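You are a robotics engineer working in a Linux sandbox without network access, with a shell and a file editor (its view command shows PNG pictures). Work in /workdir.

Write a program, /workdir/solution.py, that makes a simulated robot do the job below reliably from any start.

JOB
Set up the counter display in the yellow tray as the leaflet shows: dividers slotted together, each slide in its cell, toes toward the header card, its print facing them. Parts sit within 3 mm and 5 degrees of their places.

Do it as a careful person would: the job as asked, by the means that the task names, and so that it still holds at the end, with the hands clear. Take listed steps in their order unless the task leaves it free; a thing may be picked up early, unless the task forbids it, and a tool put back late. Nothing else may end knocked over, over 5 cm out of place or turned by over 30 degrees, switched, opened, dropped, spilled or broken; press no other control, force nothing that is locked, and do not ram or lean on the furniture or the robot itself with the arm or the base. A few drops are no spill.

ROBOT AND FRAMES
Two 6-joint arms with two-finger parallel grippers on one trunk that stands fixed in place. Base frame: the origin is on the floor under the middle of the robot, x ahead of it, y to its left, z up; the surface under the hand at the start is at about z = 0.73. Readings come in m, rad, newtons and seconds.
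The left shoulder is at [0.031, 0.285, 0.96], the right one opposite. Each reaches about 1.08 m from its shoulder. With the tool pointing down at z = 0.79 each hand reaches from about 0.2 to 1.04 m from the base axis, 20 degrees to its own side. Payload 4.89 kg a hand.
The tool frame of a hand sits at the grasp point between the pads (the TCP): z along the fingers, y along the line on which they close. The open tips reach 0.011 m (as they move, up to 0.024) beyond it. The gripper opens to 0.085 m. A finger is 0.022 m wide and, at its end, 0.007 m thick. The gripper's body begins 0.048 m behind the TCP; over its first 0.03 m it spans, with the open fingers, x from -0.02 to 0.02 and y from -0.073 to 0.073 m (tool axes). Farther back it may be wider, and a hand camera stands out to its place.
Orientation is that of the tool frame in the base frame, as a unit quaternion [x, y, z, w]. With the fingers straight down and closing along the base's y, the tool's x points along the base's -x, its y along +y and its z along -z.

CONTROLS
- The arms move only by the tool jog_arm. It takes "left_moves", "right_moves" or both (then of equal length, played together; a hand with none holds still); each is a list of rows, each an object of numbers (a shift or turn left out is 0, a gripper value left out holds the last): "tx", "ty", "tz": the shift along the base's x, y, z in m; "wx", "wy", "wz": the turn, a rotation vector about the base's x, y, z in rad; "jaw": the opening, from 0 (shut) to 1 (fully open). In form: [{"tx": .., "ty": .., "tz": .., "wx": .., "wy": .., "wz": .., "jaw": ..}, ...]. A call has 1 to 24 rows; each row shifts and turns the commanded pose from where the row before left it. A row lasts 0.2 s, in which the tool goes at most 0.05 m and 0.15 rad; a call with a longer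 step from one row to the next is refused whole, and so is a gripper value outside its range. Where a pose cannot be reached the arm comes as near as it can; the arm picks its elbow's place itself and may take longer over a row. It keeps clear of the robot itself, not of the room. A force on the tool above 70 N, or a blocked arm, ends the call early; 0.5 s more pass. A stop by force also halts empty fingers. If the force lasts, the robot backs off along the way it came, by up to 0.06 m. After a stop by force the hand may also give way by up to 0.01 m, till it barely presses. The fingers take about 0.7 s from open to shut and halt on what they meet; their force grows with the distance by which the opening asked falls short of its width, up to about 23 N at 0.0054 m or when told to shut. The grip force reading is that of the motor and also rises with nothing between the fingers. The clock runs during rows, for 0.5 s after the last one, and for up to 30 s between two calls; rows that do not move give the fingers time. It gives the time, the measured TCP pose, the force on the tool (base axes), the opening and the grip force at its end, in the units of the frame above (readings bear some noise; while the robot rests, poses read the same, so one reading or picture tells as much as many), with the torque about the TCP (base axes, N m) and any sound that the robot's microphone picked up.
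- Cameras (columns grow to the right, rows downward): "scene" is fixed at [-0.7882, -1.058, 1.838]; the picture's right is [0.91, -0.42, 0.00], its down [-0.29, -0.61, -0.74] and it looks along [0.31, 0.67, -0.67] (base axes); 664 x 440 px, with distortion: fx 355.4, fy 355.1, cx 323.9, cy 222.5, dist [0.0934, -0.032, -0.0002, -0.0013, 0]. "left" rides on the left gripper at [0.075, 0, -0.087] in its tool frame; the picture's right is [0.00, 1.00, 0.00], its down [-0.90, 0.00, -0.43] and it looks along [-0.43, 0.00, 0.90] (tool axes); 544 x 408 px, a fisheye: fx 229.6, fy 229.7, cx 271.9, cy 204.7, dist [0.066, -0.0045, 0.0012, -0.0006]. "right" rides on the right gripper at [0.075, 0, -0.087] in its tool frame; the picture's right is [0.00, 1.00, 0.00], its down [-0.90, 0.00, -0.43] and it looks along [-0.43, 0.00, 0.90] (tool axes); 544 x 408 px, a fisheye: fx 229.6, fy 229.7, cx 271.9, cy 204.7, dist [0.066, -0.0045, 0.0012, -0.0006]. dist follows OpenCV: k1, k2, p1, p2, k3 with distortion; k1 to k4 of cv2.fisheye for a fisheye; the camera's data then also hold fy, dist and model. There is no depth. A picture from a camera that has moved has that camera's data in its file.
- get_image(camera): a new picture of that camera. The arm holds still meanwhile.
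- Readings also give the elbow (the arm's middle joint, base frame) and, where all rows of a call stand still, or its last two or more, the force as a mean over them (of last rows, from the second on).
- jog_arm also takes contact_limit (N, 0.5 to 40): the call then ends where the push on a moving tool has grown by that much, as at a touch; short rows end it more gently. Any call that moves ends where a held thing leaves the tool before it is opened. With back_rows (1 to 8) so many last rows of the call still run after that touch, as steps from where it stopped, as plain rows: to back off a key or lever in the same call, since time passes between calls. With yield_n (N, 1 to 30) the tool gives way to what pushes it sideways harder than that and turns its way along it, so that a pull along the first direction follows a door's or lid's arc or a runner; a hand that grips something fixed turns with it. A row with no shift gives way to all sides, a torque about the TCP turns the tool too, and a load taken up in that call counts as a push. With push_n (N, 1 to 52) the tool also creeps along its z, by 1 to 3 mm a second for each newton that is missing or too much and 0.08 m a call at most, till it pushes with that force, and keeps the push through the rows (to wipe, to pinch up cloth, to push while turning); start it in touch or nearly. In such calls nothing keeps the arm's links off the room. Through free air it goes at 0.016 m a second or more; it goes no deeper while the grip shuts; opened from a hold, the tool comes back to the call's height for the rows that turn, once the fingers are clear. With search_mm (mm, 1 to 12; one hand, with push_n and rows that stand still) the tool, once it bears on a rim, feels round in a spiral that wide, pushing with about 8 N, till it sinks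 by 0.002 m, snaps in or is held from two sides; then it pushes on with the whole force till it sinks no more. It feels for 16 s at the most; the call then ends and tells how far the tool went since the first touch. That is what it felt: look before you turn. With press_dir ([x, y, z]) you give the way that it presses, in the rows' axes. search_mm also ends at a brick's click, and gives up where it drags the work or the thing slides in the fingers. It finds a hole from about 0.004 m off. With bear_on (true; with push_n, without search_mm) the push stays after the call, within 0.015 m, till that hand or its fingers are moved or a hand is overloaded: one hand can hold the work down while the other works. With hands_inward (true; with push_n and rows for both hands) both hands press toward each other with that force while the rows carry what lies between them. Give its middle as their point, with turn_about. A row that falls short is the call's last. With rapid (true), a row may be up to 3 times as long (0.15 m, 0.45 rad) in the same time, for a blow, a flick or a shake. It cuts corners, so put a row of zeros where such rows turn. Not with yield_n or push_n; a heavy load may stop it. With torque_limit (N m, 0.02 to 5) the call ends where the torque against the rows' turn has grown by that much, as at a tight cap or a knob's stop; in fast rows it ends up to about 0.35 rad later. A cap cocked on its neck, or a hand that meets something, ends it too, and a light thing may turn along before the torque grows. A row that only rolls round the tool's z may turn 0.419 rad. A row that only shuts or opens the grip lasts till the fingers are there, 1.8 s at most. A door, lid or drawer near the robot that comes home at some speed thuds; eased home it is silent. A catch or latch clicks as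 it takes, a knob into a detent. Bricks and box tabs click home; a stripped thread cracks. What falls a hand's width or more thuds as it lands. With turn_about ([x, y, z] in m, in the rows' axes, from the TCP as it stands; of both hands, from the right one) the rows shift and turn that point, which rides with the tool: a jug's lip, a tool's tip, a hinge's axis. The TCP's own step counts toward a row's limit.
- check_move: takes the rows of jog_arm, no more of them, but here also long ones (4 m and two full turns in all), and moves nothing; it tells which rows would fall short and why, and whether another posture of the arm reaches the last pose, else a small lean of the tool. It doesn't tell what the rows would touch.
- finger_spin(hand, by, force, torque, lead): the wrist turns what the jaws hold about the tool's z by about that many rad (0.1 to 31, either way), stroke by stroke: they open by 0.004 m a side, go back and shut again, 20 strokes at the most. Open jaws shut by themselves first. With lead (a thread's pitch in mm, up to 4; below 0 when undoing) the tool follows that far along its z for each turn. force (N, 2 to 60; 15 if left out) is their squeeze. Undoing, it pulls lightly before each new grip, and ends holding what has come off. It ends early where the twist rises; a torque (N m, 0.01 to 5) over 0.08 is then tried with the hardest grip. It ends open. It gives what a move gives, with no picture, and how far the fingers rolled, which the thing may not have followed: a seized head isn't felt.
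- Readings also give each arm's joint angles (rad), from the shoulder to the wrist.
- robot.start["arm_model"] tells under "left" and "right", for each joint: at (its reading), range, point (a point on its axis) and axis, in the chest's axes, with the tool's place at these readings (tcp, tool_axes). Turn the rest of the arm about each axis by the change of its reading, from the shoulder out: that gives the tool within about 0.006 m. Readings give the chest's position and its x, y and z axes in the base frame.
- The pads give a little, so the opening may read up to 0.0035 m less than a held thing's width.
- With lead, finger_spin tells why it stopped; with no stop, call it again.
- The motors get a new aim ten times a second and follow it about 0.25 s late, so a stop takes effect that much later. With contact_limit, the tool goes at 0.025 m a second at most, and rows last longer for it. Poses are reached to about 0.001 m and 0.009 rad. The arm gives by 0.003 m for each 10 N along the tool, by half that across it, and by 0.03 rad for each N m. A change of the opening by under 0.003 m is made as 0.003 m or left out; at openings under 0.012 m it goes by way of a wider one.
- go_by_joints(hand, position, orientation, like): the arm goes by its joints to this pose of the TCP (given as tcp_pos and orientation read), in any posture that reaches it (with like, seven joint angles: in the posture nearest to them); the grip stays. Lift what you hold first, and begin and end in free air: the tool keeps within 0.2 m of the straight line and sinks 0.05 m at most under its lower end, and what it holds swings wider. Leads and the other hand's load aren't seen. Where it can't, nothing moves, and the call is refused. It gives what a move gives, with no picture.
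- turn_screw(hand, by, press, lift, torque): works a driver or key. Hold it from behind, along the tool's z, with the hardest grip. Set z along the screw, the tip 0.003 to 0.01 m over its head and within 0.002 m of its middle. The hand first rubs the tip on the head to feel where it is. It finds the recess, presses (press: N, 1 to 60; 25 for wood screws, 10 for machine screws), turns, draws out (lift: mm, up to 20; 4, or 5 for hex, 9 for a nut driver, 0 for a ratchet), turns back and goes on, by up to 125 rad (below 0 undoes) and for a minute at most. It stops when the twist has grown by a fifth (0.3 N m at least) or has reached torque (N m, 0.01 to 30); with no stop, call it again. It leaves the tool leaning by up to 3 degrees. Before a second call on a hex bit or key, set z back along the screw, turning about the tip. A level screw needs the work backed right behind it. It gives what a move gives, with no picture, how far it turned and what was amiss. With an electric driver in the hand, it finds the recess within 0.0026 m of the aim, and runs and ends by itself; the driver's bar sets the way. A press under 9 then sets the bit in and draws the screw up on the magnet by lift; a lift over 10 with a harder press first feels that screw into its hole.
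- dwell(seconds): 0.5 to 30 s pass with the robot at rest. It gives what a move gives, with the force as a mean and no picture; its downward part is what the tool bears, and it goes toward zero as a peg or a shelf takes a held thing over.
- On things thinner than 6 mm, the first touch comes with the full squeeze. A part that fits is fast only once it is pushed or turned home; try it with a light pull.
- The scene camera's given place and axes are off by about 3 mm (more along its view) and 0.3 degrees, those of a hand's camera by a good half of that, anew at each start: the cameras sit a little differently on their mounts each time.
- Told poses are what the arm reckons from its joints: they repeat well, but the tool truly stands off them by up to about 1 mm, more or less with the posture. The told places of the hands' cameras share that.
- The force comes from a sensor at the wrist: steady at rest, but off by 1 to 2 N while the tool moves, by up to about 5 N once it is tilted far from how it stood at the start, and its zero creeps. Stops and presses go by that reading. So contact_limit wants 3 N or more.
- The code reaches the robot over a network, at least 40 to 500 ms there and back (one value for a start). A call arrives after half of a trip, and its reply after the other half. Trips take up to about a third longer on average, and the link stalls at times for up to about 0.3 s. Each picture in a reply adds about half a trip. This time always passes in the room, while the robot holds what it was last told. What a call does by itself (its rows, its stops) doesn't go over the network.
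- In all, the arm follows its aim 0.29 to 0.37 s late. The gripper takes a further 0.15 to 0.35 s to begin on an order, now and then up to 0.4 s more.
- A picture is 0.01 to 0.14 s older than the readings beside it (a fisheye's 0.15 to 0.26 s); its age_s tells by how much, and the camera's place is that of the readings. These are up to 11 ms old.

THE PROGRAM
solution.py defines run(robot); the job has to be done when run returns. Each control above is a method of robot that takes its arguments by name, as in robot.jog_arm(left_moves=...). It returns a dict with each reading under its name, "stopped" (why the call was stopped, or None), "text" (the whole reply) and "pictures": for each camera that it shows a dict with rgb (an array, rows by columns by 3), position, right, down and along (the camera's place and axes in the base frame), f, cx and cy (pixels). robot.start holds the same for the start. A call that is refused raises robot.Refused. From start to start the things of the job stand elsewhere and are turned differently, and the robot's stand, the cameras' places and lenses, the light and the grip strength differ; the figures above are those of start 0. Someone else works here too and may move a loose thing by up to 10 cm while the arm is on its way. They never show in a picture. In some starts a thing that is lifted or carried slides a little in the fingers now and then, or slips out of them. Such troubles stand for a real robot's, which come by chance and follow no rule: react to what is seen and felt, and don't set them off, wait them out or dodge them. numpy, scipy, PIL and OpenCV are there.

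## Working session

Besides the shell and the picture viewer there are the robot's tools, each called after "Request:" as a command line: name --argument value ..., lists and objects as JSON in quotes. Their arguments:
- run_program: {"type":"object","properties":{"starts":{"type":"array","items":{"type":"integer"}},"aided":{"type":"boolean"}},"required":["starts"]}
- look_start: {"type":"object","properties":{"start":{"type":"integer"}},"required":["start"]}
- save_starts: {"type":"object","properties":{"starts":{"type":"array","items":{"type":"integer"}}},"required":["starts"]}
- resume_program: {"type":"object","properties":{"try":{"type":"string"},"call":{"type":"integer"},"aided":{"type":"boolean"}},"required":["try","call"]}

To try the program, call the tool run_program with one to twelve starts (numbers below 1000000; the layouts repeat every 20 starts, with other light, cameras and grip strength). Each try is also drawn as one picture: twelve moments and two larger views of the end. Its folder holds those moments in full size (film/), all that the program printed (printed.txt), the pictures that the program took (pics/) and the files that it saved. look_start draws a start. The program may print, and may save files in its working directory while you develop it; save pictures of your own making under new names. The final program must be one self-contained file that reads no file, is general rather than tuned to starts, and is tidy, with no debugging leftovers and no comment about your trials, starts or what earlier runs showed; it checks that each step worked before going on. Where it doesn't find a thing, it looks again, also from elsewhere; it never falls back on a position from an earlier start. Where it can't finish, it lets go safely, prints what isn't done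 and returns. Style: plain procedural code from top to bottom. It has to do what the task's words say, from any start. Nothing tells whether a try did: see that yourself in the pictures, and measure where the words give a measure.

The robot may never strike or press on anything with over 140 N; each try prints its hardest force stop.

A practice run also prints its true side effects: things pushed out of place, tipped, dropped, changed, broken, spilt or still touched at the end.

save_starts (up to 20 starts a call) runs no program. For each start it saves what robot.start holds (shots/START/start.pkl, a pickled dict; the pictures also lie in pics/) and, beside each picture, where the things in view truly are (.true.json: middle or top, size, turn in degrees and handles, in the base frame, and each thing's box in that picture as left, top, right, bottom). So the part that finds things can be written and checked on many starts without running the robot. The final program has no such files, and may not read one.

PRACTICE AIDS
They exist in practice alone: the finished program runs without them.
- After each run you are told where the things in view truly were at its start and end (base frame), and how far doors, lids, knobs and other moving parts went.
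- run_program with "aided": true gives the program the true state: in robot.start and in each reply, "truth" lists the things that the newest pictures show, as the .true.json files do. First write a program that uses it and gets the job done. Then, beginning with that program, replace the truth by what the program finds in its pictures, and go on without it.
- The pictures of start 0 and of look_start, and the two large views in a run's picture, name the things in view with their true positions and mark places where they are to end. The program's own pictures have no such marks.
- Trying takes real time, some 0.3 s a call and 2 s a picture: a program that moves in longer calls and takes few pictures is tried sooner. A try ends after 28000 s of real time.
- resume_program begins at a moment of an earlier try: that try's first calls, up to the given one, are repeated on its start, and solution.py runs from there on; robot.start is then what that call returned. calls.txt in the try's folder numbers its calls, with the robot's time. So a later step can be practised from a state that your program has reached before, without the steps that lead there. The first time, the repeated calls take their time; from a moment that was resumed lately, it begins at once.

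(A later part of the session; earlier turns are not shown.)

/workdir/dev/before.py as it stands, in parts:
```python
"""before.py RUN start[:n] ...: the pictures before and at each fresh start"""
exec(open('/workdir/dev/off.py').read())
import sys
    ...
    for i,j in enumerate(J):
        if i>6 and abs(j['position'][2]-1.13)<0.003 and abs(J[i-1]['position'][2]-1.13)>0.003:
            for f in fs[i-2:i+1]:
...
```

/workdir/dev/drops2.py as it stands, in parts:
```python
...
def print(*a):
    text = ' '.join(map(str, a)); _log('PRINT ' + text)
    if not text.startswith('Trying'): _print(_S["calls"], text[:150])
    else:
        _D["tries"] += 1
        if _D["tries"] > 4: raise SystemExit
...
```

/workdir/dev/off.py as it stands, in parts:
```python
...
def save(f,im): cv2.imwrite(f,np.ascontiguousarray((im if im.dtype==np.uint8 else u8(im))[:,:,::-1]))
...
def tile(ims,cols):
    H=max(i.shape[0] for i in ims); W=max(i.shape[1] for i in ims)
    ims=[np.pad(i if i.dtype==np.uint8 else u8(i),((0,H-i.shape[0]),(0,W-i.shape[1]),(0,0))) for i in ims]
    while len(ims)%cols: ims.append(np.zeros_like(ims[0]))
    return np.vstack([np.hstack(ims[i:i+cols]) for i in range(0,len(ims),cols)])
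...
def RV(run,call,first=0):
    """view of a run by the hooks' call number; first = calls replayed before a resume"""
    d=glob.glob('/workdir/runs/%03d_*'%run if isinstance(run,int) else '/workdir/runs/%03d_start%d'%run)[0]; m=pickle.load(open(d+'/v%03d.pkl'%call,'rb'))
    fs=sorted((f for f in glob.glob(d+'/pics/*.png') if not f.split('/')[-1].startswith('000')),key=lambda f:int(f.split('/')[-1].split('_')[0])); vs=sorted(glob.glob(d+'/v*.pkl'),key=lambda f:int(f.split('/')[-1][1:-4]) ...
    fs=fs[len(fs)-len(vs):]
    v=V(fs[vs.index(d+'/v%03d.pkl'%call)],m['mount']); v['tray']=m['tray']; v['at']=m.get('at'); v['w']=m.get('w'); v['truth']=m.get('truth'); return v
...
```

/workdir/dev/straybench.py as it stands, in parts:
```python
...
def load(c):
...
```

View /tmp/b.png

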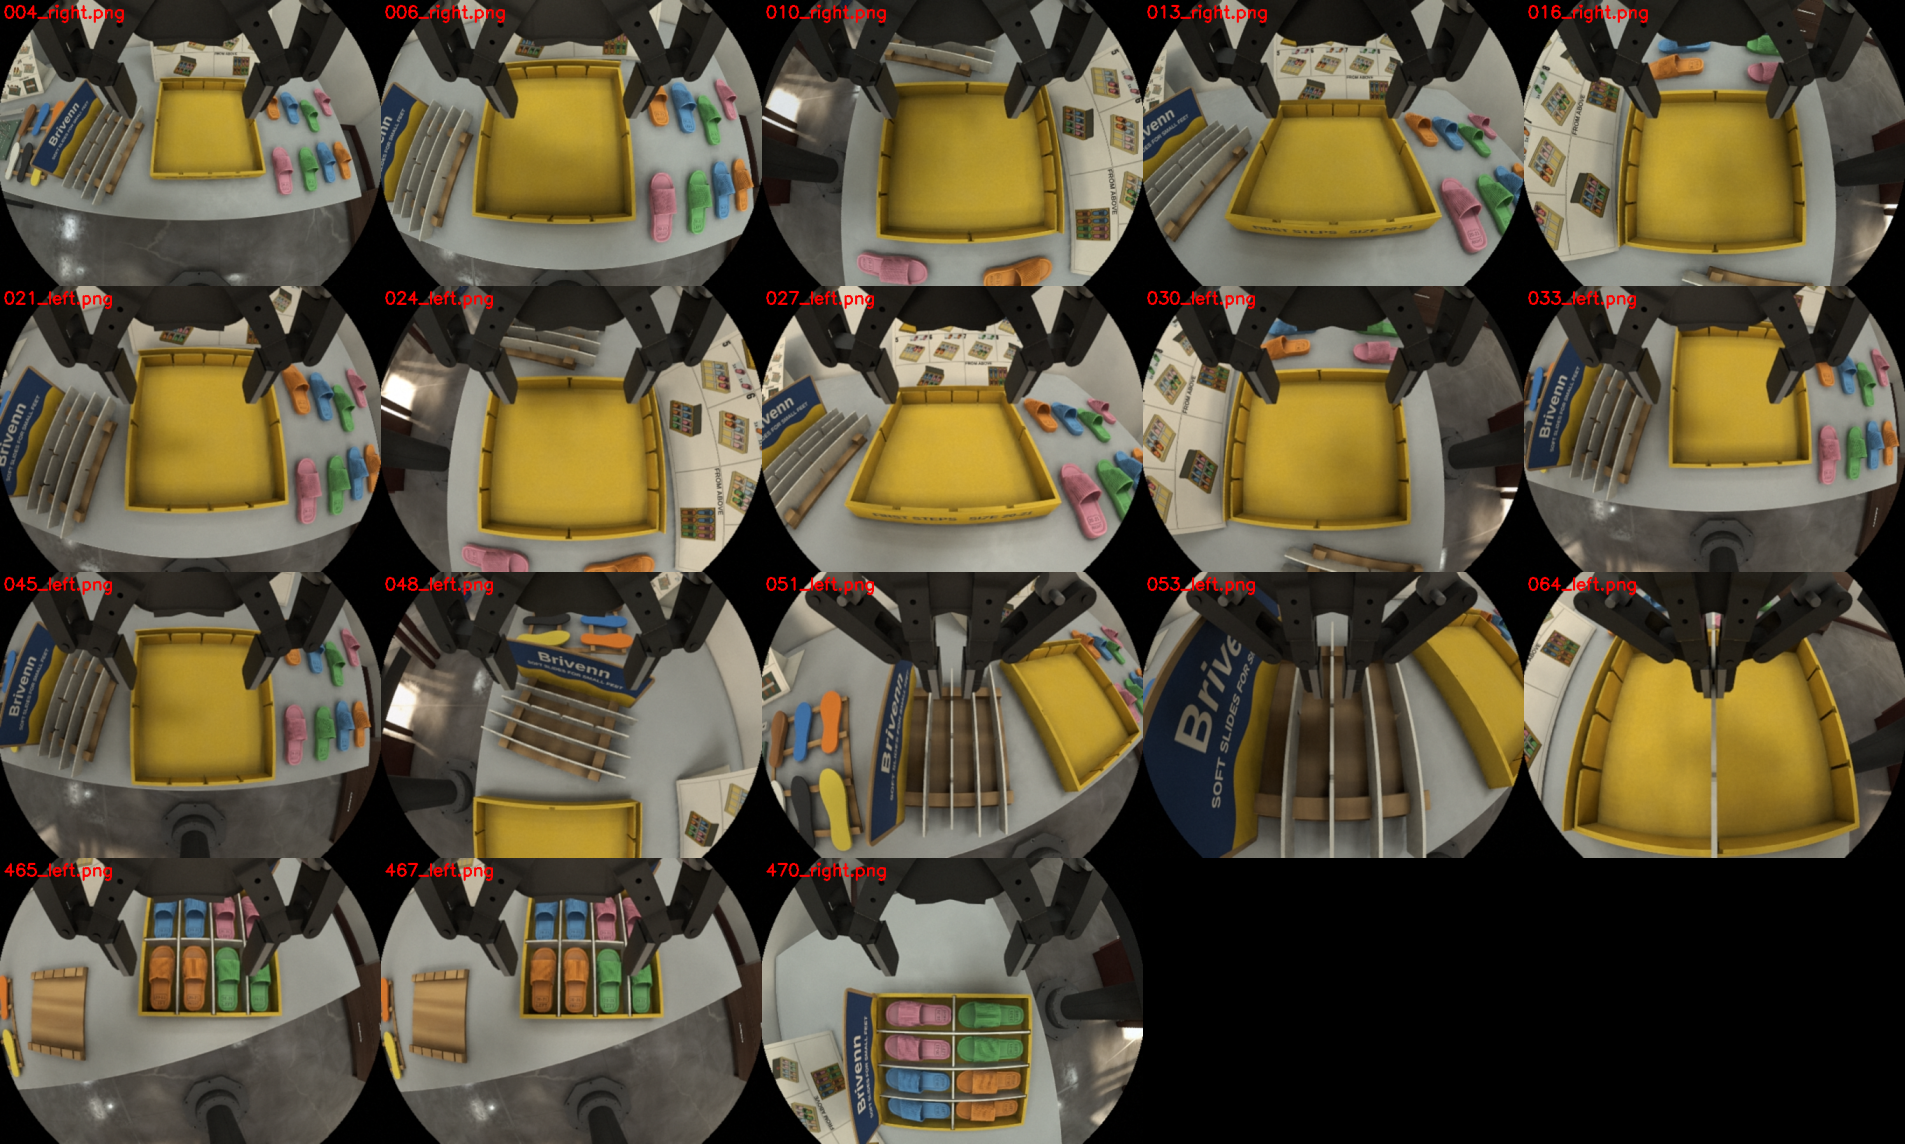

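View /tmp/a.png

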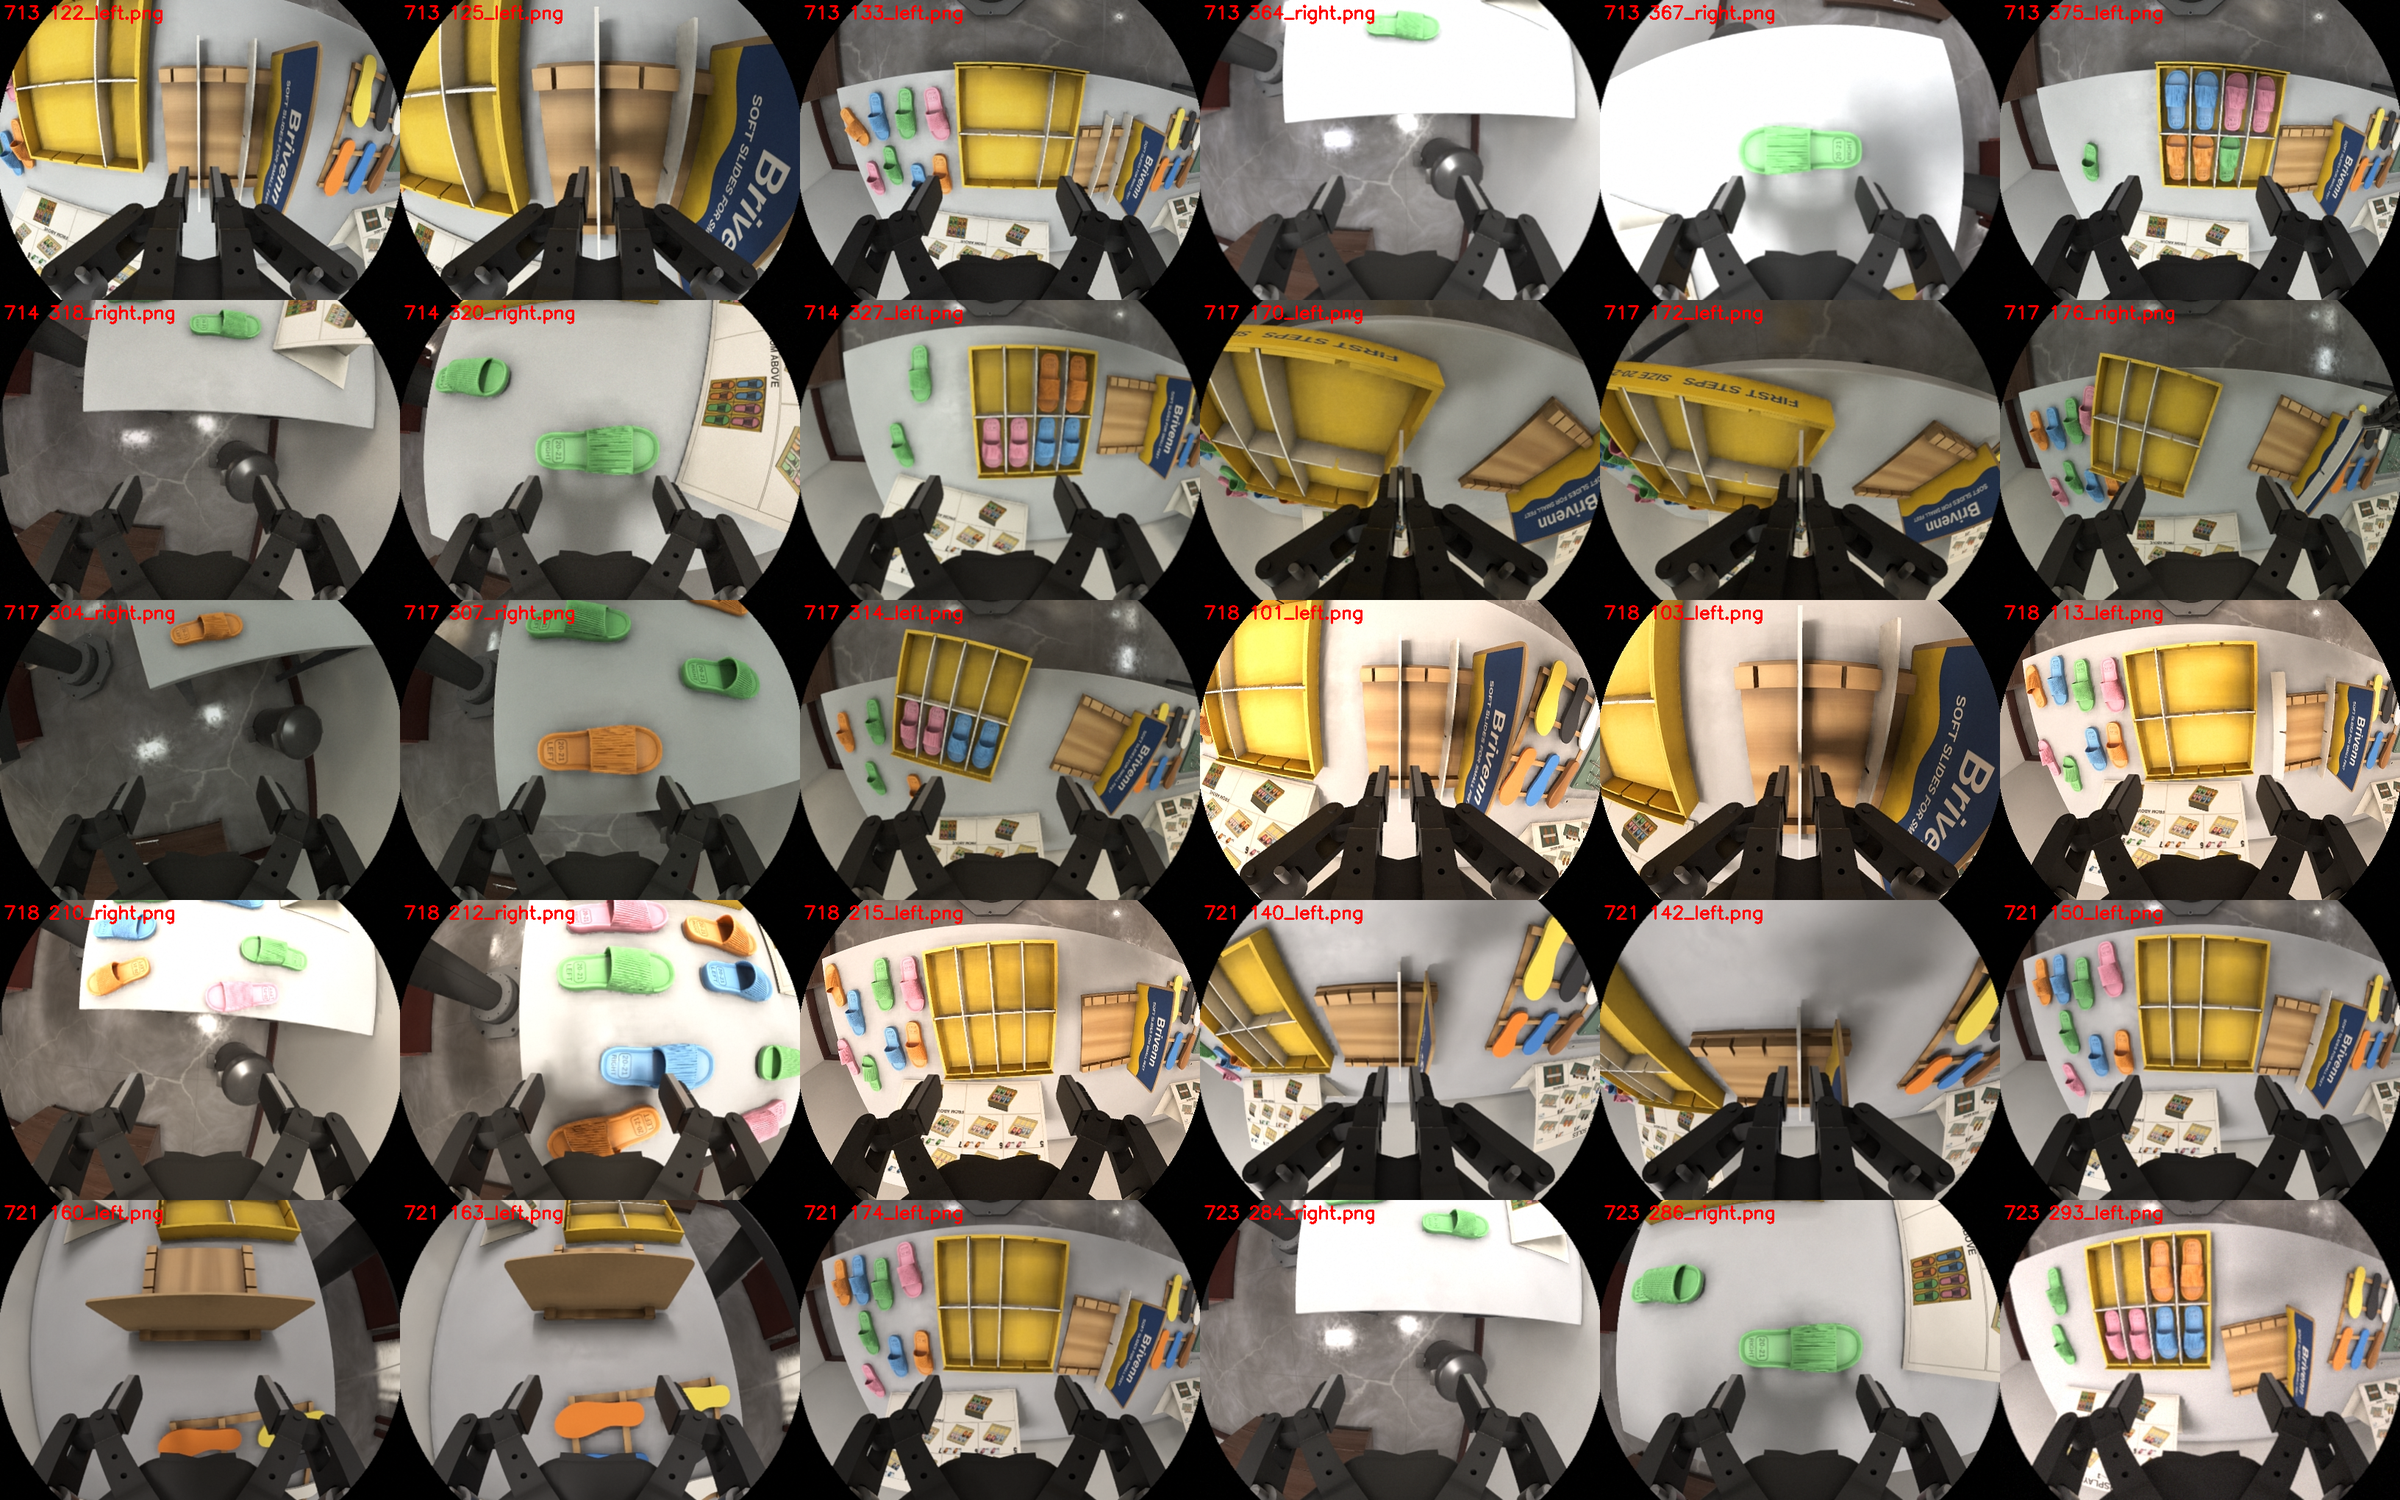

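```bash
cd /workdir && cat > /tmp/t717.py <<'EOF'
exec(open('/workdir/dev/off.py').read())
d='/workdir/runs/047_start717'
fs=sorted((f for f in glob.glob(d+'/pics/*.png') if 'scene' not in f),key=lambda f:int(f.split('/')[-1].split('_')[0]))
fs=[f for f in fs if 135<=int(f.split('/')[-1].split('_')[0])<=190]
ims=[]
for f in fs:
    im=cv2.imread(f)[:,:,::-1][::-1,::-1].copy(); cv2.putText(im,f.split('/')[-1],(5,25),0,0.8,(255,0,0),2); ims.append(im)
    j=json.load(open(f[:-4]+'.json'))
    print(f.split('/')[-1], np.round(j['position'],3), np.round(j['along'],2))
save('/tmp/b.png',tile(ims,4))
EOF
python3 /tmp/t717.py; sed -n 118,160p runs/047_start717/calls.txt; ls runs/047_start717 runs/047_start717/film; cat src/g_cards.py
```

```text
136_right.png [ 0.816 -0.271  0.951] [-0.17  0.88 -0.44]
149_right.png [ 0.816 -0.271  0.951] [-0.17  0.88 -0.44]
152_left.png [0.79  0.204 1.061] [-0.01  0.35 -0.94]
155_left.png [0.545 0.419 0.961] [ 0.77 -0.24 -0.6 ]
157_left.png [0.546 0.418 0.862] [ 0.77 -0.24 -0.6 ]
166_left.png [0.515 0.064 0.876] [ 0.8   0.02 -0.6 ]
168_left.png [0.469 0.063 0.876] [ 0.8   0.02 -0.59]
170_left.png [0.558 0.066 0.875] [ 0.8   0.02 -0.59]
172_left.png [0.514 0.064 0.877] [ 0.8   0.02 -0.6 ]
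176_right.png [0.599 0.049 1.13 ] [ 0.43  0.01 -0.9 ]
179_right.png [ 0.725 -0.079  1.06 ] [ 0.1  -0.02 -1.  ]
189_right.png [ 0.671 -0.06   1.06 ] [ 0.09 -0.03 -1.  ]
118 333.6 s jog_arm
119 334.1 s get_image
120 336.8 s jog_arm
121 337.3 s get_image
122 339.4 s jog_arm
123 342.6 s jog_arm
124 344.9 s jog_arm
125 348.2 s jog_arm
126 352.2 s jog_arm
127 354.4 s jog_arm
128 356.6 s jog_arm
129 357.1 s get_image
130 359.4 s jog_arm
131 359.9 s get_image
132 362.6 s jog_arm
133 363.1 s get_image
134 365.4 s jog_arm
135 365.9 s get_image
136 371.0 s jog_arm
137 376.0 s jog_arm
138 376.5 s get_image
139 382.3 s jog_arm
140 387.1 s jog_arm
141 387.5 s get_image
142 394.4 s jog_arm
143 398.2 s jog_arm
144 400.4 s jog_arm
145 405.1 s jog_arm
146 407.2 s jog_arm
147 409.4 s jog_arm
148 415.2 s jog_arm
149 415.7 s get_image
150 420.8 s jog_arm
151 424.9 s jog_arm
152 427.4 s jog_arm
153 429.6 s jog_arm
154 430.1 s get_image
155 435.6 s jog_arm
156 436.1 s get_image
157 440.0 s jog_arm
158 442.2 s jog_arm
159 444.0 s jog_arm
160 445.8 s jog_arm
runs/047_start717:
calls.txt
film
film.png
pics
printed.txt
solution.py

runs/047_start717/film:
00_0s.png
01_37s.png
02_75s.png
03_134s.png
04_189s.png
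05_268s.png
06_371s.png
07_522s.png
08_680s.png
09_848s.png
10_994s.png
11_1156s.png


# ---------------------------------------------------------------- taking the cards

def find_stand(w):
    park(w, "right")
    for x, y, yaw in ((0.03, 0.2, 90), (-0.1, 0.3, 0), (0.1, 0.25, 90), (0.05, 0.35, 90), (-0.1, 0.42, 0)):
        view = look_from(w, "left", camera_over(w.tray, (x, y, 0.33), yaw, -5))
        stand = search_stand(view, w.slots)
        if stand is not None:
            w.stand = stand
            return view
    raise Trouble("the card stand was not found")


def see_stand(w, view):
    stand, share = fit_pose([view], w.stand, stand_model(w.slots), flat(0.004, 1.5))
    if share < 0.55:
        raise Trouble("the card stand is not where it was")
    w.stand = stand


def header_grip(places):
    """The most upright grip on the header card with which the left arm reaches these places well, or None."""
    grips = [tool((-along, 0, HEADER_HIGH - 0.003), lean=lean)
             for along, lean in ((0, 0), (0, 15), (0, 30), (0.04, 30))]
    spare = [min(slack("left", shifted(place @ grip, 0.06 * Z)) for place in places) for grip in grips]
    return grips[np.argmax(np.minimum(spare, 2 * SPARE))] if max(spare) > SPARE else None


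def top_grip(kind, place):
    """The tool's pose in a card's frame for setting it into this place."""
    if kind != "header":
        return tool((0 if kind == "cross" else -0.022, 0, DIVIDER_HIGH + 0.005))
    grip = header_grip([place])
    if grip is None:
        raise Trouble("the header card's slot is out of reach")
    return grip


def take_from_stand(w, kind, place):
    view = find_stand(w)
    forward = inverse(w.stand) @ facing(w.stand)
    slot, grip, opening = HEADER_SLOT, top_grip(kind, place), 0.016
    if kind == "header":
        grip, opening = header_grip([w.stand @ in_stand(slot) @ forward, place @ forward]), 0.035
        if grip is None:
            raise Trouble("the header card is out of reach")
    elif kind == "cross":
        slot = max(w.slots, key=lambda slot: notch_depth(view, w.stand @ in_stand(slot)))
    else:
        slot = w.slots[0]
    if slot == STAND_SLOTS[-1]:
        grip = tool((0.008 - LENGTH[kind] / 2, 0, DIVIDER_HIGH + 0.008), lean=28)

    def target(lift):
        return shifted(w.stand @ in_stand(slot) @ forward @ grip, lift * Z)

    travel(w, "left", within_reach("left", raised(target(0.05), TABLE + 0.19)), opening=opening)
    see_stand(w, look(w, "left"))
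    move(w, "left", target(0.04), pace=0.025)
    see_stand(w, look(w, "left"))
    move(w, "left", target(0.03), pace=0.01)
    if feel(w, "left", target(0)) > 0.004:
        raise Trouble("the fingers met something above the card")
    grasp(w, "left", 0, (0, 2 * CARD))
    w.card = kind
    take_hold(w, "left", forward @ grip)
    w.slots = [other for other in w.slots if other != slot]
    lift_card(w)


def sag(w):
    """How far an end of the heavy header card may sink when it is held off its middle."""
    return 0.3 * abs(w.grip[0, 3]) * (w.card == "header")


def clearance(w):
    """The height of the held card's lowest corner above the table."""
    corners = [(side * LENGTH[w.card] / 2, 0, z) for side in (1, -1) for z in (0, HIGH[w.card])]
    return placed(w.spot, corners)[:, 2].min() - TABLE


def lift_card(w):
    """Raises the card until it is clear of the tray, and of the header card if that stands in its way."""
    clear = (0.16 if w.card != "header" and w.stand[0, 0] < 0 else 0.068) + sag(w)
    move(w, "left", shifted(w.at["left"], max(0.03, clear - clearance(w)) * Z), pace=0.008)


def carry_over_tray(w):
    across = (w.tray - w.spot @ pose(HIGH[w.card] / 2 * Z))[:3, 3] * (1, 1, 0)
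    move(w, "left", within_reach("left", shifted(w.at["left"], across)), pace=0.03)


def held(w, card):
    """The tool pose that brings the held card to this pose."""
    if not w.holds[w.hand]:
        raise Trouble("the card slipped out of the fingers")
    return card @ w.grip


def watch_from(w, spot, yaw):
    """Brings the right camera to where it sees a card over this spot, looking along this yaw of the tray."""
    post = pose((*spot[:2], TABLE), yaw_of(facing(w.tray)) + yaw) @ camera_at((-0.28, 0, 0.22), lean=38)
    travel(w, "right", post, opening=JAW_SPAN)


def watch_place(w, place):
    spot = (w.tray @ place)[:3, 3]
    if w.card == "long":
        watch_from(w, spot, 100)
    elif spot[0] < w.tray[0, 3] - 0.1:
        watch_from(w, spot, 125)
    else:
        watch_from(w, spot, np.degrees(np.arccos(min(1, (spot[0] - 0.29) / 0.28))))


def see_card(w):
    """Finds how the card lies in the left fingers. Gives the tray's pose in the same picture.
    A card that has sunk may hide the tray's back wall; its grip is noted even so, for the next go."""
    view = look(w, "right")
    tray, tray_share = fit_tray(view, w.tray)
    fingers = tray @ inverse(w.tray) @ w.at["left"] if tray_share > 0.3 else w.at["left"]
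    model = card_model(w.card)

    def fitted(slip, sunk, pivot):
        def card_at(values):
            return fingers @ pose(values[:3] + (slip, 0, sunk), pitch=values[3] + pivot) @ inverse(w.grip)

        card = card_at(fit(lambda values: [(view, card_at(values), model)], [0.005, 0.0003, 0.005, 4], (8, 4, 2, 2)))
        return card, agreement(view, card, model)

    card, share = fitted(0, 0, 0)
    if share < 0.75:
        card, share = best_of(fitted(*start) for start in product((-0.012, 0, 0.012), (0, 0.018), range(-24, 25, 6)))
    if share < 0.55:
        raise Trouble("the card was not seen in the fingers")
    take_hold(w, "left", inverse(right_way_up([view], w.card, card)) @ fingers)
    if tray_share <= 0.3:
        raise Trouble("the tray is hidden, or not where it was")
    return tray


# ---------------------------------------------------------------- picking up a fallen card

def other_cards(w):
    """The kinds and poses of the cards that stand in the tray or in the stand."""
    cards = [(kind, w.tray @ place) for kind, place in w.cards]
    cards += [("long", w.stand @ in_stand(slot)) for slot in w.slots]
    return cards + [("header", w.stand @ in_stand(HEADER_SLOT))] * (w.card != "header")


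def find_fallen_card(w):
    """Looks for the card from a row of places across it, since a wall may hide it from one side."""
    posts = ((-0.2, 0.24, 15), (-0.1, 0.28, 0), (0, 0.3, -15), (0.1, 0.3, -30), (0.2, 0.3, -40))
    for turn, enough in ((0, 0.6), (50, 0.6), (-50, 0.6), (0, 0.5)):
        near = pose((*w.spot[:2, 3], TABLE), yaw_of(w.spot) + turn)
        across = pose(near[:3, 3], (yaw_of(near) + 135) % 180 - 45)
        views = [look_from(w, "left", across @ camera_at((x, 0, z), lean=lean)) for x, z, lean in posts]
        card, share = best_of(search_card(views[first:first + 3], w.card, near, other_cards(w)) for first in range(3))
        if share > enough:
            return right_way_up(views, w.card, card)
    raise Trouble("the fallen card was not found")


def obstacles(w):
    """Boxes round all that stands near a fallen thing; each is a frame, half its length and width, and its top."""
    boxes = [(w.tray, (2, 2, 0)), (w.tray, (TRAY_X, TRAY_Y, FLOOR)), (w.stand, (0.11, STAND_Y, STAND_BASE))]
    for cell in (w.tray @ cell_of(*slide) for slide in w.done):
        boxes += [(cell, (CELL_X / 2, CELL_Y / 2, SOLE)), (cell @ pose(STRAP * X), (0.027, 0.03, SLIDE_HIGH))]
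    for side in (1, -1):
        boxes += [(w.tray @ pose(side * 0.148 * X), (0.0055, TRAY_Y, BACK_RIM if side > 0 else RIM)),
                  (w.tray @ pose(side * 0.136 * Y), (TRAY_X, 0.0035, RIM)),
                  (w.stand @ pose(side * 0.095 * X), (0.01, STAND_Y, STAND_RAIL))]
    return boxes + [(card, (LENGTH[kind] / 2, HIGH[kind] / 12, HIGH[kind] + 0.002)) for kind, card in other_cards(w)]


def room_for_hand(boxes, target, opening, shut, way):
    """How near a hand comes to each of these boxes as it goes to this pose, shuts there, and moves on by this way."""
    def outline(half):
        corners = [(0.011, half, 0.021), (0.011, half + 0.007, 0.021), (0.011, half + 0.014, 0.009),
                   (0.011, half + 0.014, -0.016), (0.014, half + 0.031, -0.024), (0.02, 0.066, -0.07),
                   (0.04, 0.066, -0.1)]
        profile = np.concatenate([np.linspace(a, b, 6) for a, b in zip(corners, corners[1:])])
        return np.concatenate([profile * (x, y, 1) for x in (-1, 0, 1) for y in (-1, 1)]
                              + [CAMERA + 0.022 * np.array(list(product((-1, 0, 1), repeat=3)))])

    points = [outline(opening / 2) - back * Z for back in (0, 0.02, 0.04)]
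    points = placed(target, np.concatenate(points + [outline(shut / 2), outline((opening + shut) / 4)]))
    points = np.concatenate([points + part * way for part in np.linspace(0, 1, 1 + int(np.linalg.norm(way) / 0.008))])
    local = np.array([placed(inverse(frame), points) for frame, _ in boxes])
    local[..., :2] = np.abs(local[..., :2])
    return (local - np.array([size for _, size in boxes])[:, None]).max(axis=2).min(axis=1)


def has_failed(w, target):
    return any(np.all(np.less(gap(target, missed), (0.015, 10))) for missed in w.missed)


def best_approach(w, options, way=0):
    """Of these options (tool pose, opening, opening when shut, dislike, ...), the best that has room and has not
    failed yet; or None. The wide header card leaves little choice, so for it the hand may graze a box."""
    boxes, choices = obstacles(w), []
    for option in options:
        target, opening, shut, dislike = option[:4]
        if (tilt_of(target) > 118 and abs(heading(target)) < 140 and slack("left", shifted(target, 0.1 * Z)) > SPARE
                and not has_failed(w, target)):
            room = room_for_hand(boxes, target, opening, shut, way)
            if room.min() > (-0.0025 if w.card == "header" else 0):
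                cramped = np.sum(0.004 - room[room < 0.004])
                choices.append((dislike + (180 - tilt_of(target)) / 2 + 8000 * cramped, option))
    return min(choices, key=lambda choice: choice[0], default=(0, None))[1]


def card_grips(kind, card):
    """Ways to take a card, by its faces or across its edges; each ends with the grip that results once the
    fingers have turned the card square to them. An upright card may stand in a slot, and must not be turned."""
    end = LENGTH[kind] / 2 - 0.015
    spots = [*product((-0.1, -0.033, 0.033, 0.1), (-28, 0, 28)), (-end, 28), (-end, 0), (end, 0), (end, -28)]
    for (along, lean), yaw, side in product(spots, (0, 180), (1, -1)):
        middle = pose((along, 0, HIGH[kind] / 2))
        hand = pose(pitch=-lean) @ tool((0, 0, 0), yaw)
        dislike = 100 * abs(along) + abs(lean) / 4
        for askew, deep in product(range(-45, 46, 15) if abs(card[2, 2]) < 0.96 else [0], (0.01, 0.004, -0.001)):
            rim = middle @ pose(roll=90 - 90 * side) @ pose((HIGH[kind] / 2 - deep) * Z)
            before, after = (rim @ pose(roll=roll) @ hand @ pose(-0.014 * Z) for roll in (askew, 0))
            yield (card @ before, 0.018 + abs(askew) * 0.0003, CARD,
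                   dislike + abs(askew) + 10 * (side < 0) + 3300 * (0.01 - deep), after)
        if kind != "header":
            pinch = middle @ pose(roll=90 * side) @ hand @ pose(-0.021 * Z)
            yield card @ pinch, DIVIDER_HIGH + 0.011, DIVIDER_HIGH, dislike + 20, pinch


def reach_for_card(w, target, opening, beyond):
    """Brings the left fingers to this pose, and gently a little beyond. Gives the empty hand's load."""
    w.missed.append(target)
    ready = target @ pose(-0.035 * Z)
    travel(w, "left", within_reach("left", raised(ready, TABLE + 0.19)), opening=opening)
    move(w, "left", ready, pace=0.005, contact_limit=4)
    empty = w.load["left"]
    if feel(w, "left", target @ pose(beyond * Z), 3, 0.002) > 0.004 + 2 * beyond:
        raise Trouble("the fingers met something beside the card")
    return empty


def take_fallen_card(w, target, opening, shut, grip):
    """Lifts the card, and lets it down again if the load or the fingers' opening shows that more comes along."""
    empty = reach_for_card(w, target, opening, 0.003 * (shut > CARD))
    grasp(w, "left", 0, (shut - 0.005, shut + 0.003 if shut > CARD else opening - 0.004))
    take_hold(w, "left", grip)
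    taken = w.at["left"]
    lift_card(w)
    if w.load["left"] > empty + 2.7 or w.width["left"] > shut + 0.0015:
        feel(w, "left", taken)
        let_go(w, "left", w.width["left"] + 0.012)
        raise Trouble("something else came up with the card")
    w.missed = []


def card_touches(kind, card, level, lengthwise):
    """Ways to move a card with the shut fingers: from on top of it or, lengthwise, from behind its far end."""
    high = HIGH[kind] / 2
    ups = (-0.008, 0, 0.008) if abs(card[2, 2]) < 0.96 else [np.sign(card[2, 2]) * high]
    spots = [(placed(card, (along, 0, high + up)), 100 + 1000 * abs(up) + 50 * abs(along))
             for along, up in product((-0.13, -0.07, 0, 0.07, 0.13), ups)]
    if lengthwise:
        lifts = (0, 0.004, max(0, placed(card, high * Z)[2] - TABLE - 0.01))
        spots += [(placed(level, (LENGTH[kind] / 2 + 0.02, aside, lift)), 1000 * abs(aside))
                  for aside, lift in product(np.arange(-4, 5) * 0.004, lifts)]
    for (spot, dislike), roll, yaw, lean in product(spots, (-25, -12, 0, 12, 25), (-90, 0, 90), (0, 25)):
        target = pose(spot + 0.002 * Z, yaw_of(level), -lean, roll) @ tool((0, 0, 0), yaw) @ pose(-0.021 * Z)
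        yield target, 0, 0, dislike


def draw_card_out(w, card):
    """Moves a card that leaves no room for a grip: on the tray's floor away from the wall, and elsewhere toward the
    robot, until its end stands out beyond the tray or the other cards."""
    middle = placed(card, HIGH[w.card] / 2 * Z)
    level, inward = facing(pose((*middle[:2], TABLE), yaw_of(card))), (w.tray[:3, 3] - middle) * (1, 1, 0)
    (along, across, _), on_top = inward @ level[:3, :3], middle[2] > TABLE + 0.025
    lengthwise = on_top or np.linalg.norm(inward) > TRAY_Y
    pull = 0.05 if on_top else max(0.05, 0.08 - along)
    way = level[:3, :3] @ (-pull * X if lengthwise else 0.04 * np.sign(across) * Y)
    touch = best_approach(w, card_touches(w.card, card, level, lengthwise), way)
    if touch is None:
        w.missed = []
        raise Trouble("the card lies so that it cannot be taken")
    reach_for_card(w, touch[0], 0, 0.006)
    jog(w, "left", steps_to(w.at["left"], shifted(w.at["left"], way), 0.004), push_n=4, press_dir=[0, 0, -1])
    move(w, "left", w.at["left"] @ pose(-0.04 * Z), pace=0.01)
    w.spot, w.missed = shifted(card, way), []
    look_at_tray(w)


def fallen_home(w, card, place):
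    if tilt_of(card) > 5 or gap(card, w.tray @ place)[0] > 0.012:
        return False
    park(w, "left")
    watch_place(w, place)
    view = look(w, "right")
    park(w, "right")
    return seated(view, w.card, fit_tray(view, w.tray)[0] @ place)


def trued(w, card):
    """A card seen nearly flat on the table or the tray's floor lies flat; a nearly upright divider is upright."""
    middle, top = pose(HIGH[w.card] / 2 * Z), pose(HIGH[w.card] * Z)
    x, y, z = (card @ middle)[:3, 3]
    ground = TABLE + FLOOR * (gap(card, w.tray)[0] < TRAY_Y)
    if abs(card[2, 1]) > 0.98 and z < ground + 0.0045:
        return pose((x, y, ground + CARD / 2), yaw_of(card), roll=90 * np.sign(card[2, 1])) @ inverse(middle)
    if w.card != "header" and tilt_of(card) < 22:
        return card @ top @ pose(roll=-np.degrees(np.arcsin(card[2, 1]))) @ inverse(top)
    return card


def retake_card(w, place):
    """Takes up the card that has left the fingers, unless it has fallen home."""
    for _ in range(3):
        card = w.spot = trued(w, find_fallen_card(w))
        if fallen_home(w, card, place):
            return
        choice = best_approach(w, card_grips(w.card, card))
        if choice is not None:
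            return take_fallen_card(w, *choice[:3], choice[4])
        draw_card_out(w, card)
    raise Trouble("the card could not be freed")


def presenting(w, middle, yaw):
    """The left tool's pose, from above and with this heading, that holds the card level with its middle here."""
    grip = pose(-HIGH[w.card] / 2 * Z) @ w.grip
    level = pose(roll=-np.degrees(np.arctan2(grip[1, 2], -grip[2, 2]))) @ grip
    return pose(middle, yaw - heading(level)) @ level


def hold_card_aside(w):
    """Makes way for the right hand. The card waits low over the stand, where a fall would do the least harm."""
    height = (0.068 + sag(w) if w.card == "header" else 0.16) + HIGH[w.card] / 2
    target = within_reach("left", presenting(w, w.stand[:3, 3] + height * Z, yaw_of(facing(w.stand))))
    if gap(w.at["left"], target)[0] > 0.01:
        travel(w, "left", target, target[2, 3], pace=0.03)


def pass_to_right(w):
    """The right hand takes the card by its near end, with the fingers along it."""
    half, middle = LENGTH[w.card] / 2, pose(HIGH[w.card] / 2 * Z)
    over_tray = w.tray[:3, 3] + (0.068 + sag(w) + HIGH[w.card] / 2) * Z
    carry_over_tray(w)
    move(w, "left", within_reach("left", presenting(w, over_tray, yaw_of(facing(w.tray)))), pace=0.02)
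    watch_from(w, w.spot[:3, 3], 100)
    see_card(w)
    park(w, "right")
    centre, yaw = placed(PASSING, half * X), yaw_of(PASSING)
    turn = 0 if presenting(w, (0, 0, 0), 0)[0, 3] > -0.04 else -180
    route = [presenting(w, centre, swing) for swing in np.linspace(0, yaw + turn, 5)]
    route.append(PASSING @ pose(roll=20) @ inverse(PASSING) @ route[-1])
    move(w, "left", *[within_reach("left", post) for post in route], pace=0.03)
    card = w.spot @ middle
    end = card @ pose(yaw=0 if card[:3, 0] @ PASSING[:3, 0] > 0 else 180) @ tool((0.002 - half, 0, 0), lean=90)
    move(w, "right", PASSING @ tool(-0.06 * X, lean=90), end @ pose(-0.06 * Z), opening=0.03)
    if not w.holds["left"] or feel(w, "right", end) > 0.004:
        raise Trouble("the right fingers missed the card's end")
    grasp(w, "right", 0, (0, 2 * CARD))
    take_hold(w, "right", inverse(w.spot) @ w.at["right"])
    set_jaws(w, "left", w.width["left"] + 0.026)
    move(w, "left", within_reach("left", w.at["left"] @ pose(-0.07 * Z)), pace=0.02)


def pass_to_left(w, place):
    """The right hand rolls the card upright, and the left one takes it by its upper edge."""
    backward = w.grip[0, 3] > 0
    card = PASSING @ pose((LENGTH[w.card] / 2, 0, -HIGH[w.card] / 2), 180 * backward)
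    move(w, "right", held(w, card), pace=0.02)
    grip = pose(yaw=180 * (backward and w.card != "header")) @ top_grip(w.card, place)
    travel(w, "left", shifted(w.spot @ grip, 0.05 * Z), max(w.at["left"][2, 3], TABLE + 0.4), opening=0.03)
    if not w.holds["right"] or feel(w, "left", w.spot @ grip) > 0.004:
        raise Trouble("the left fingers missed the card")
    grasp(w, "left", 0, (0, 2 * CARD))
    take_hold(w, "left", grip)
    set_jaws(w, "right", 0.03)
    move(w, "right", w.at["right"] @ pose(-0.07 * Z), pace=0.02)
    park(w, "right")


# ---------------------------------------------------------------- setting the cards

def holding(w, place):
    return held(w, w.tray @ place)


def move_card(w, *places, **options):
    move(w, "left", *[holding(w, place) for place in places], **options)


def line_up(w, place):
    """Brings the held card to a place, and corrects it until both its ends are true."""
    ends = np.outer((0.14, -0.14), X)
    for _ in range(4):
        move_card(w, place, pace=0.005, contact_limit=5)
        if np.abs(placed(w.at["left"] @ inverse(w.grip), ends) - placed(w.tray @ place, ends))[:, :2].max() < 0.0005:
            break


def ease_down(w, depth, way):
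    """Lowers the held card by this depth. Where it catches, it is worked to and fro along this way."""
    start = w.at["left"]
    for aside in (0, 0, 0.0015, -0.0015, 0.003, -0.003):
        if aside:
            move(w, "left", shifted(w.at["left"], 0.001 * Z + way * (aside - way @ (w.at["left"] - start)[:3, 3])))
        if feel(w, "left", shifted(w.at["left"], (start[2, 3] - depth - w.at["left"][2, 3]) * Z), 4, 0.002) < 0.002:
            return
        if not w.holds["left"]:
            break
    raise Trouble("the card did not enter its slot")


def lower_cross(w, place):
    """Enters the slot at the lower end of the tilted card, then swings the other end into its own."""
    def end_at(along, lift, pitch):
        half = LENGTH["cross"] / 2
        return place @ pose((half + along, 0, lift), pitch=pitch) @ pose(-half * X)

    line_up(w, end_at(-0.0015, 0.042, 4))
    ease_down(w, 0.018, w.tray[:3, 0])
    move_card(w, end_at(0.0005, 0.024, 4), end_at(0.0015, 0.024, 0), pace=0.002)
    ease_down(w, 0.013, w.tray[:3, 0])


def lower_long(w, place):
    """Enters the slots with the card a little toward the back, where there is room, then slides it to the front."""
    line_up(w, shifted(place, (0.0015, 0, 0.042)))
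    ease_down(w, 0.021, w.tray[:3, 1])
    move(w, "left", shifted(w.at["left"], -0.003 * w.tray[:3, 0]), pace=0.0005)
    ease_down(w, 0.01, w.tray[:3, 0])


def lower_header(w, place):
    """Lays the card's foot against the high back wall, which guides it into the slot."""
    line_up(w, shifted(place, (-0.006, 0, 0.042)))
    move(w, "left", shifted(w.at["left"], 0.0085 * w.tray[:3, 0]), pace=0.002)
    ease_down(w, 0.016, w.tray[:3, 1])
    if feel(w, "left", holding(w, shifted(place, (0.0005, 0, 0.002))), 5) > 0.004:
        raise Trouble("the header card stuck on its way down")


def as_held(w, place):
    """The place, turned half round for a divider if that suits the left hand; None if the grip is unfit for it."""
    places = [place] if w.card == "header" else [place, place @ pose(yaw=180)]
    place = min(places, key=lambda way: abs(wrapped(heading(holding(w, way)) + 45)))
    target = holding(w, shifted(place, 0.058 * Z))
    fit_for_it = w.hand == "left" and tilt_of(target) > 140 and slack("left", target) > 0 and sag(w) < 0.024
    return place if fit_for_it else None


def see_tray_below(w, above):
    """Brings the card over its place and measures the tray; from a little aside if the hand or the card hides it."""
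    move_card(w, pose((0, 0, FLOOR + 0.064), yaw_of(above)), pace=0.03)
    forward = -0.025 * (w.card == "header")
    for along, across, enough in ((0, 0, 0.55), (-0.045, forward, 0.55), (0.045, forward, 0.55), (0, forward, 0.33)):
        move_card(w, above @ pose((along, across, 0.006)), pace=0.03)
        tray, share = fit_tray(look(w, "left"), w.tray)
        if share > enough:
            w.tray = tray
            if along or across:
                move_card(w, above @ pose(0.006 * Z), pace=0.03)
            return
    raise Trouble("the tray is not where it was")


def insert_card(w, place):
    """Sets the held card into its place while the right camera watches, and checks that it is home."""
    above = shifted(place, (-0.007, 0, 0.058) if w.card == "header" else (0, 0, 0.052))
    carry_over_tray(w)
    see_tray_below(w, above)
    watch_place(w, place)
    tray = see_card(w)
    if w.done and clearance(w) < FLOOR + SLIDE_HIGH + 0.002:
        raise Trouble("the card has sunk in the fingers, and may have shifted slides")
    if as_held(w, place) is None:
        raise Trouble("the card is held askew")
    move_card(w, above, pace=0.01)
    {"cross": lower_cross, "long": lower_long, "header": lower_header}[w.card](w, place)
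    let_go(w, "left", 0.03 if w.card == "header" else 0.014, 0.05)
    view = look(w, "right")
    if not seated(view, w.card, (tray if w.card == "header" else fit_tray(view, tray)[0]) @ place):
        raise Trouble("the card is not seated")


def set_card(w, kind, place):
    second_go = w.card is not None
    if not second_go or w.holds["left"]:
        keep_tray_near(w)
    if not second_go:
        take_from_stand(w, kind, w.tray @ place)
    elif not w.holds[w.hand]:
        retake_card(w, place)
    if w.holds[w.hand]:
        if as_held(w, place) is None:
            if w.hand == "left":
                pass_to_right(w)
            pass_to_left(w, w.tray @ place)
        if second_go and w.done:
            check_slides_meanwhile(w)
        if as_held(w, place) is None:
            raise Trouble("the card's place is out of reach")
        insert_card(w, as_held(w, place))
    w.cards.append((kind, place))
    w.card = None
    park(w, "right")
```

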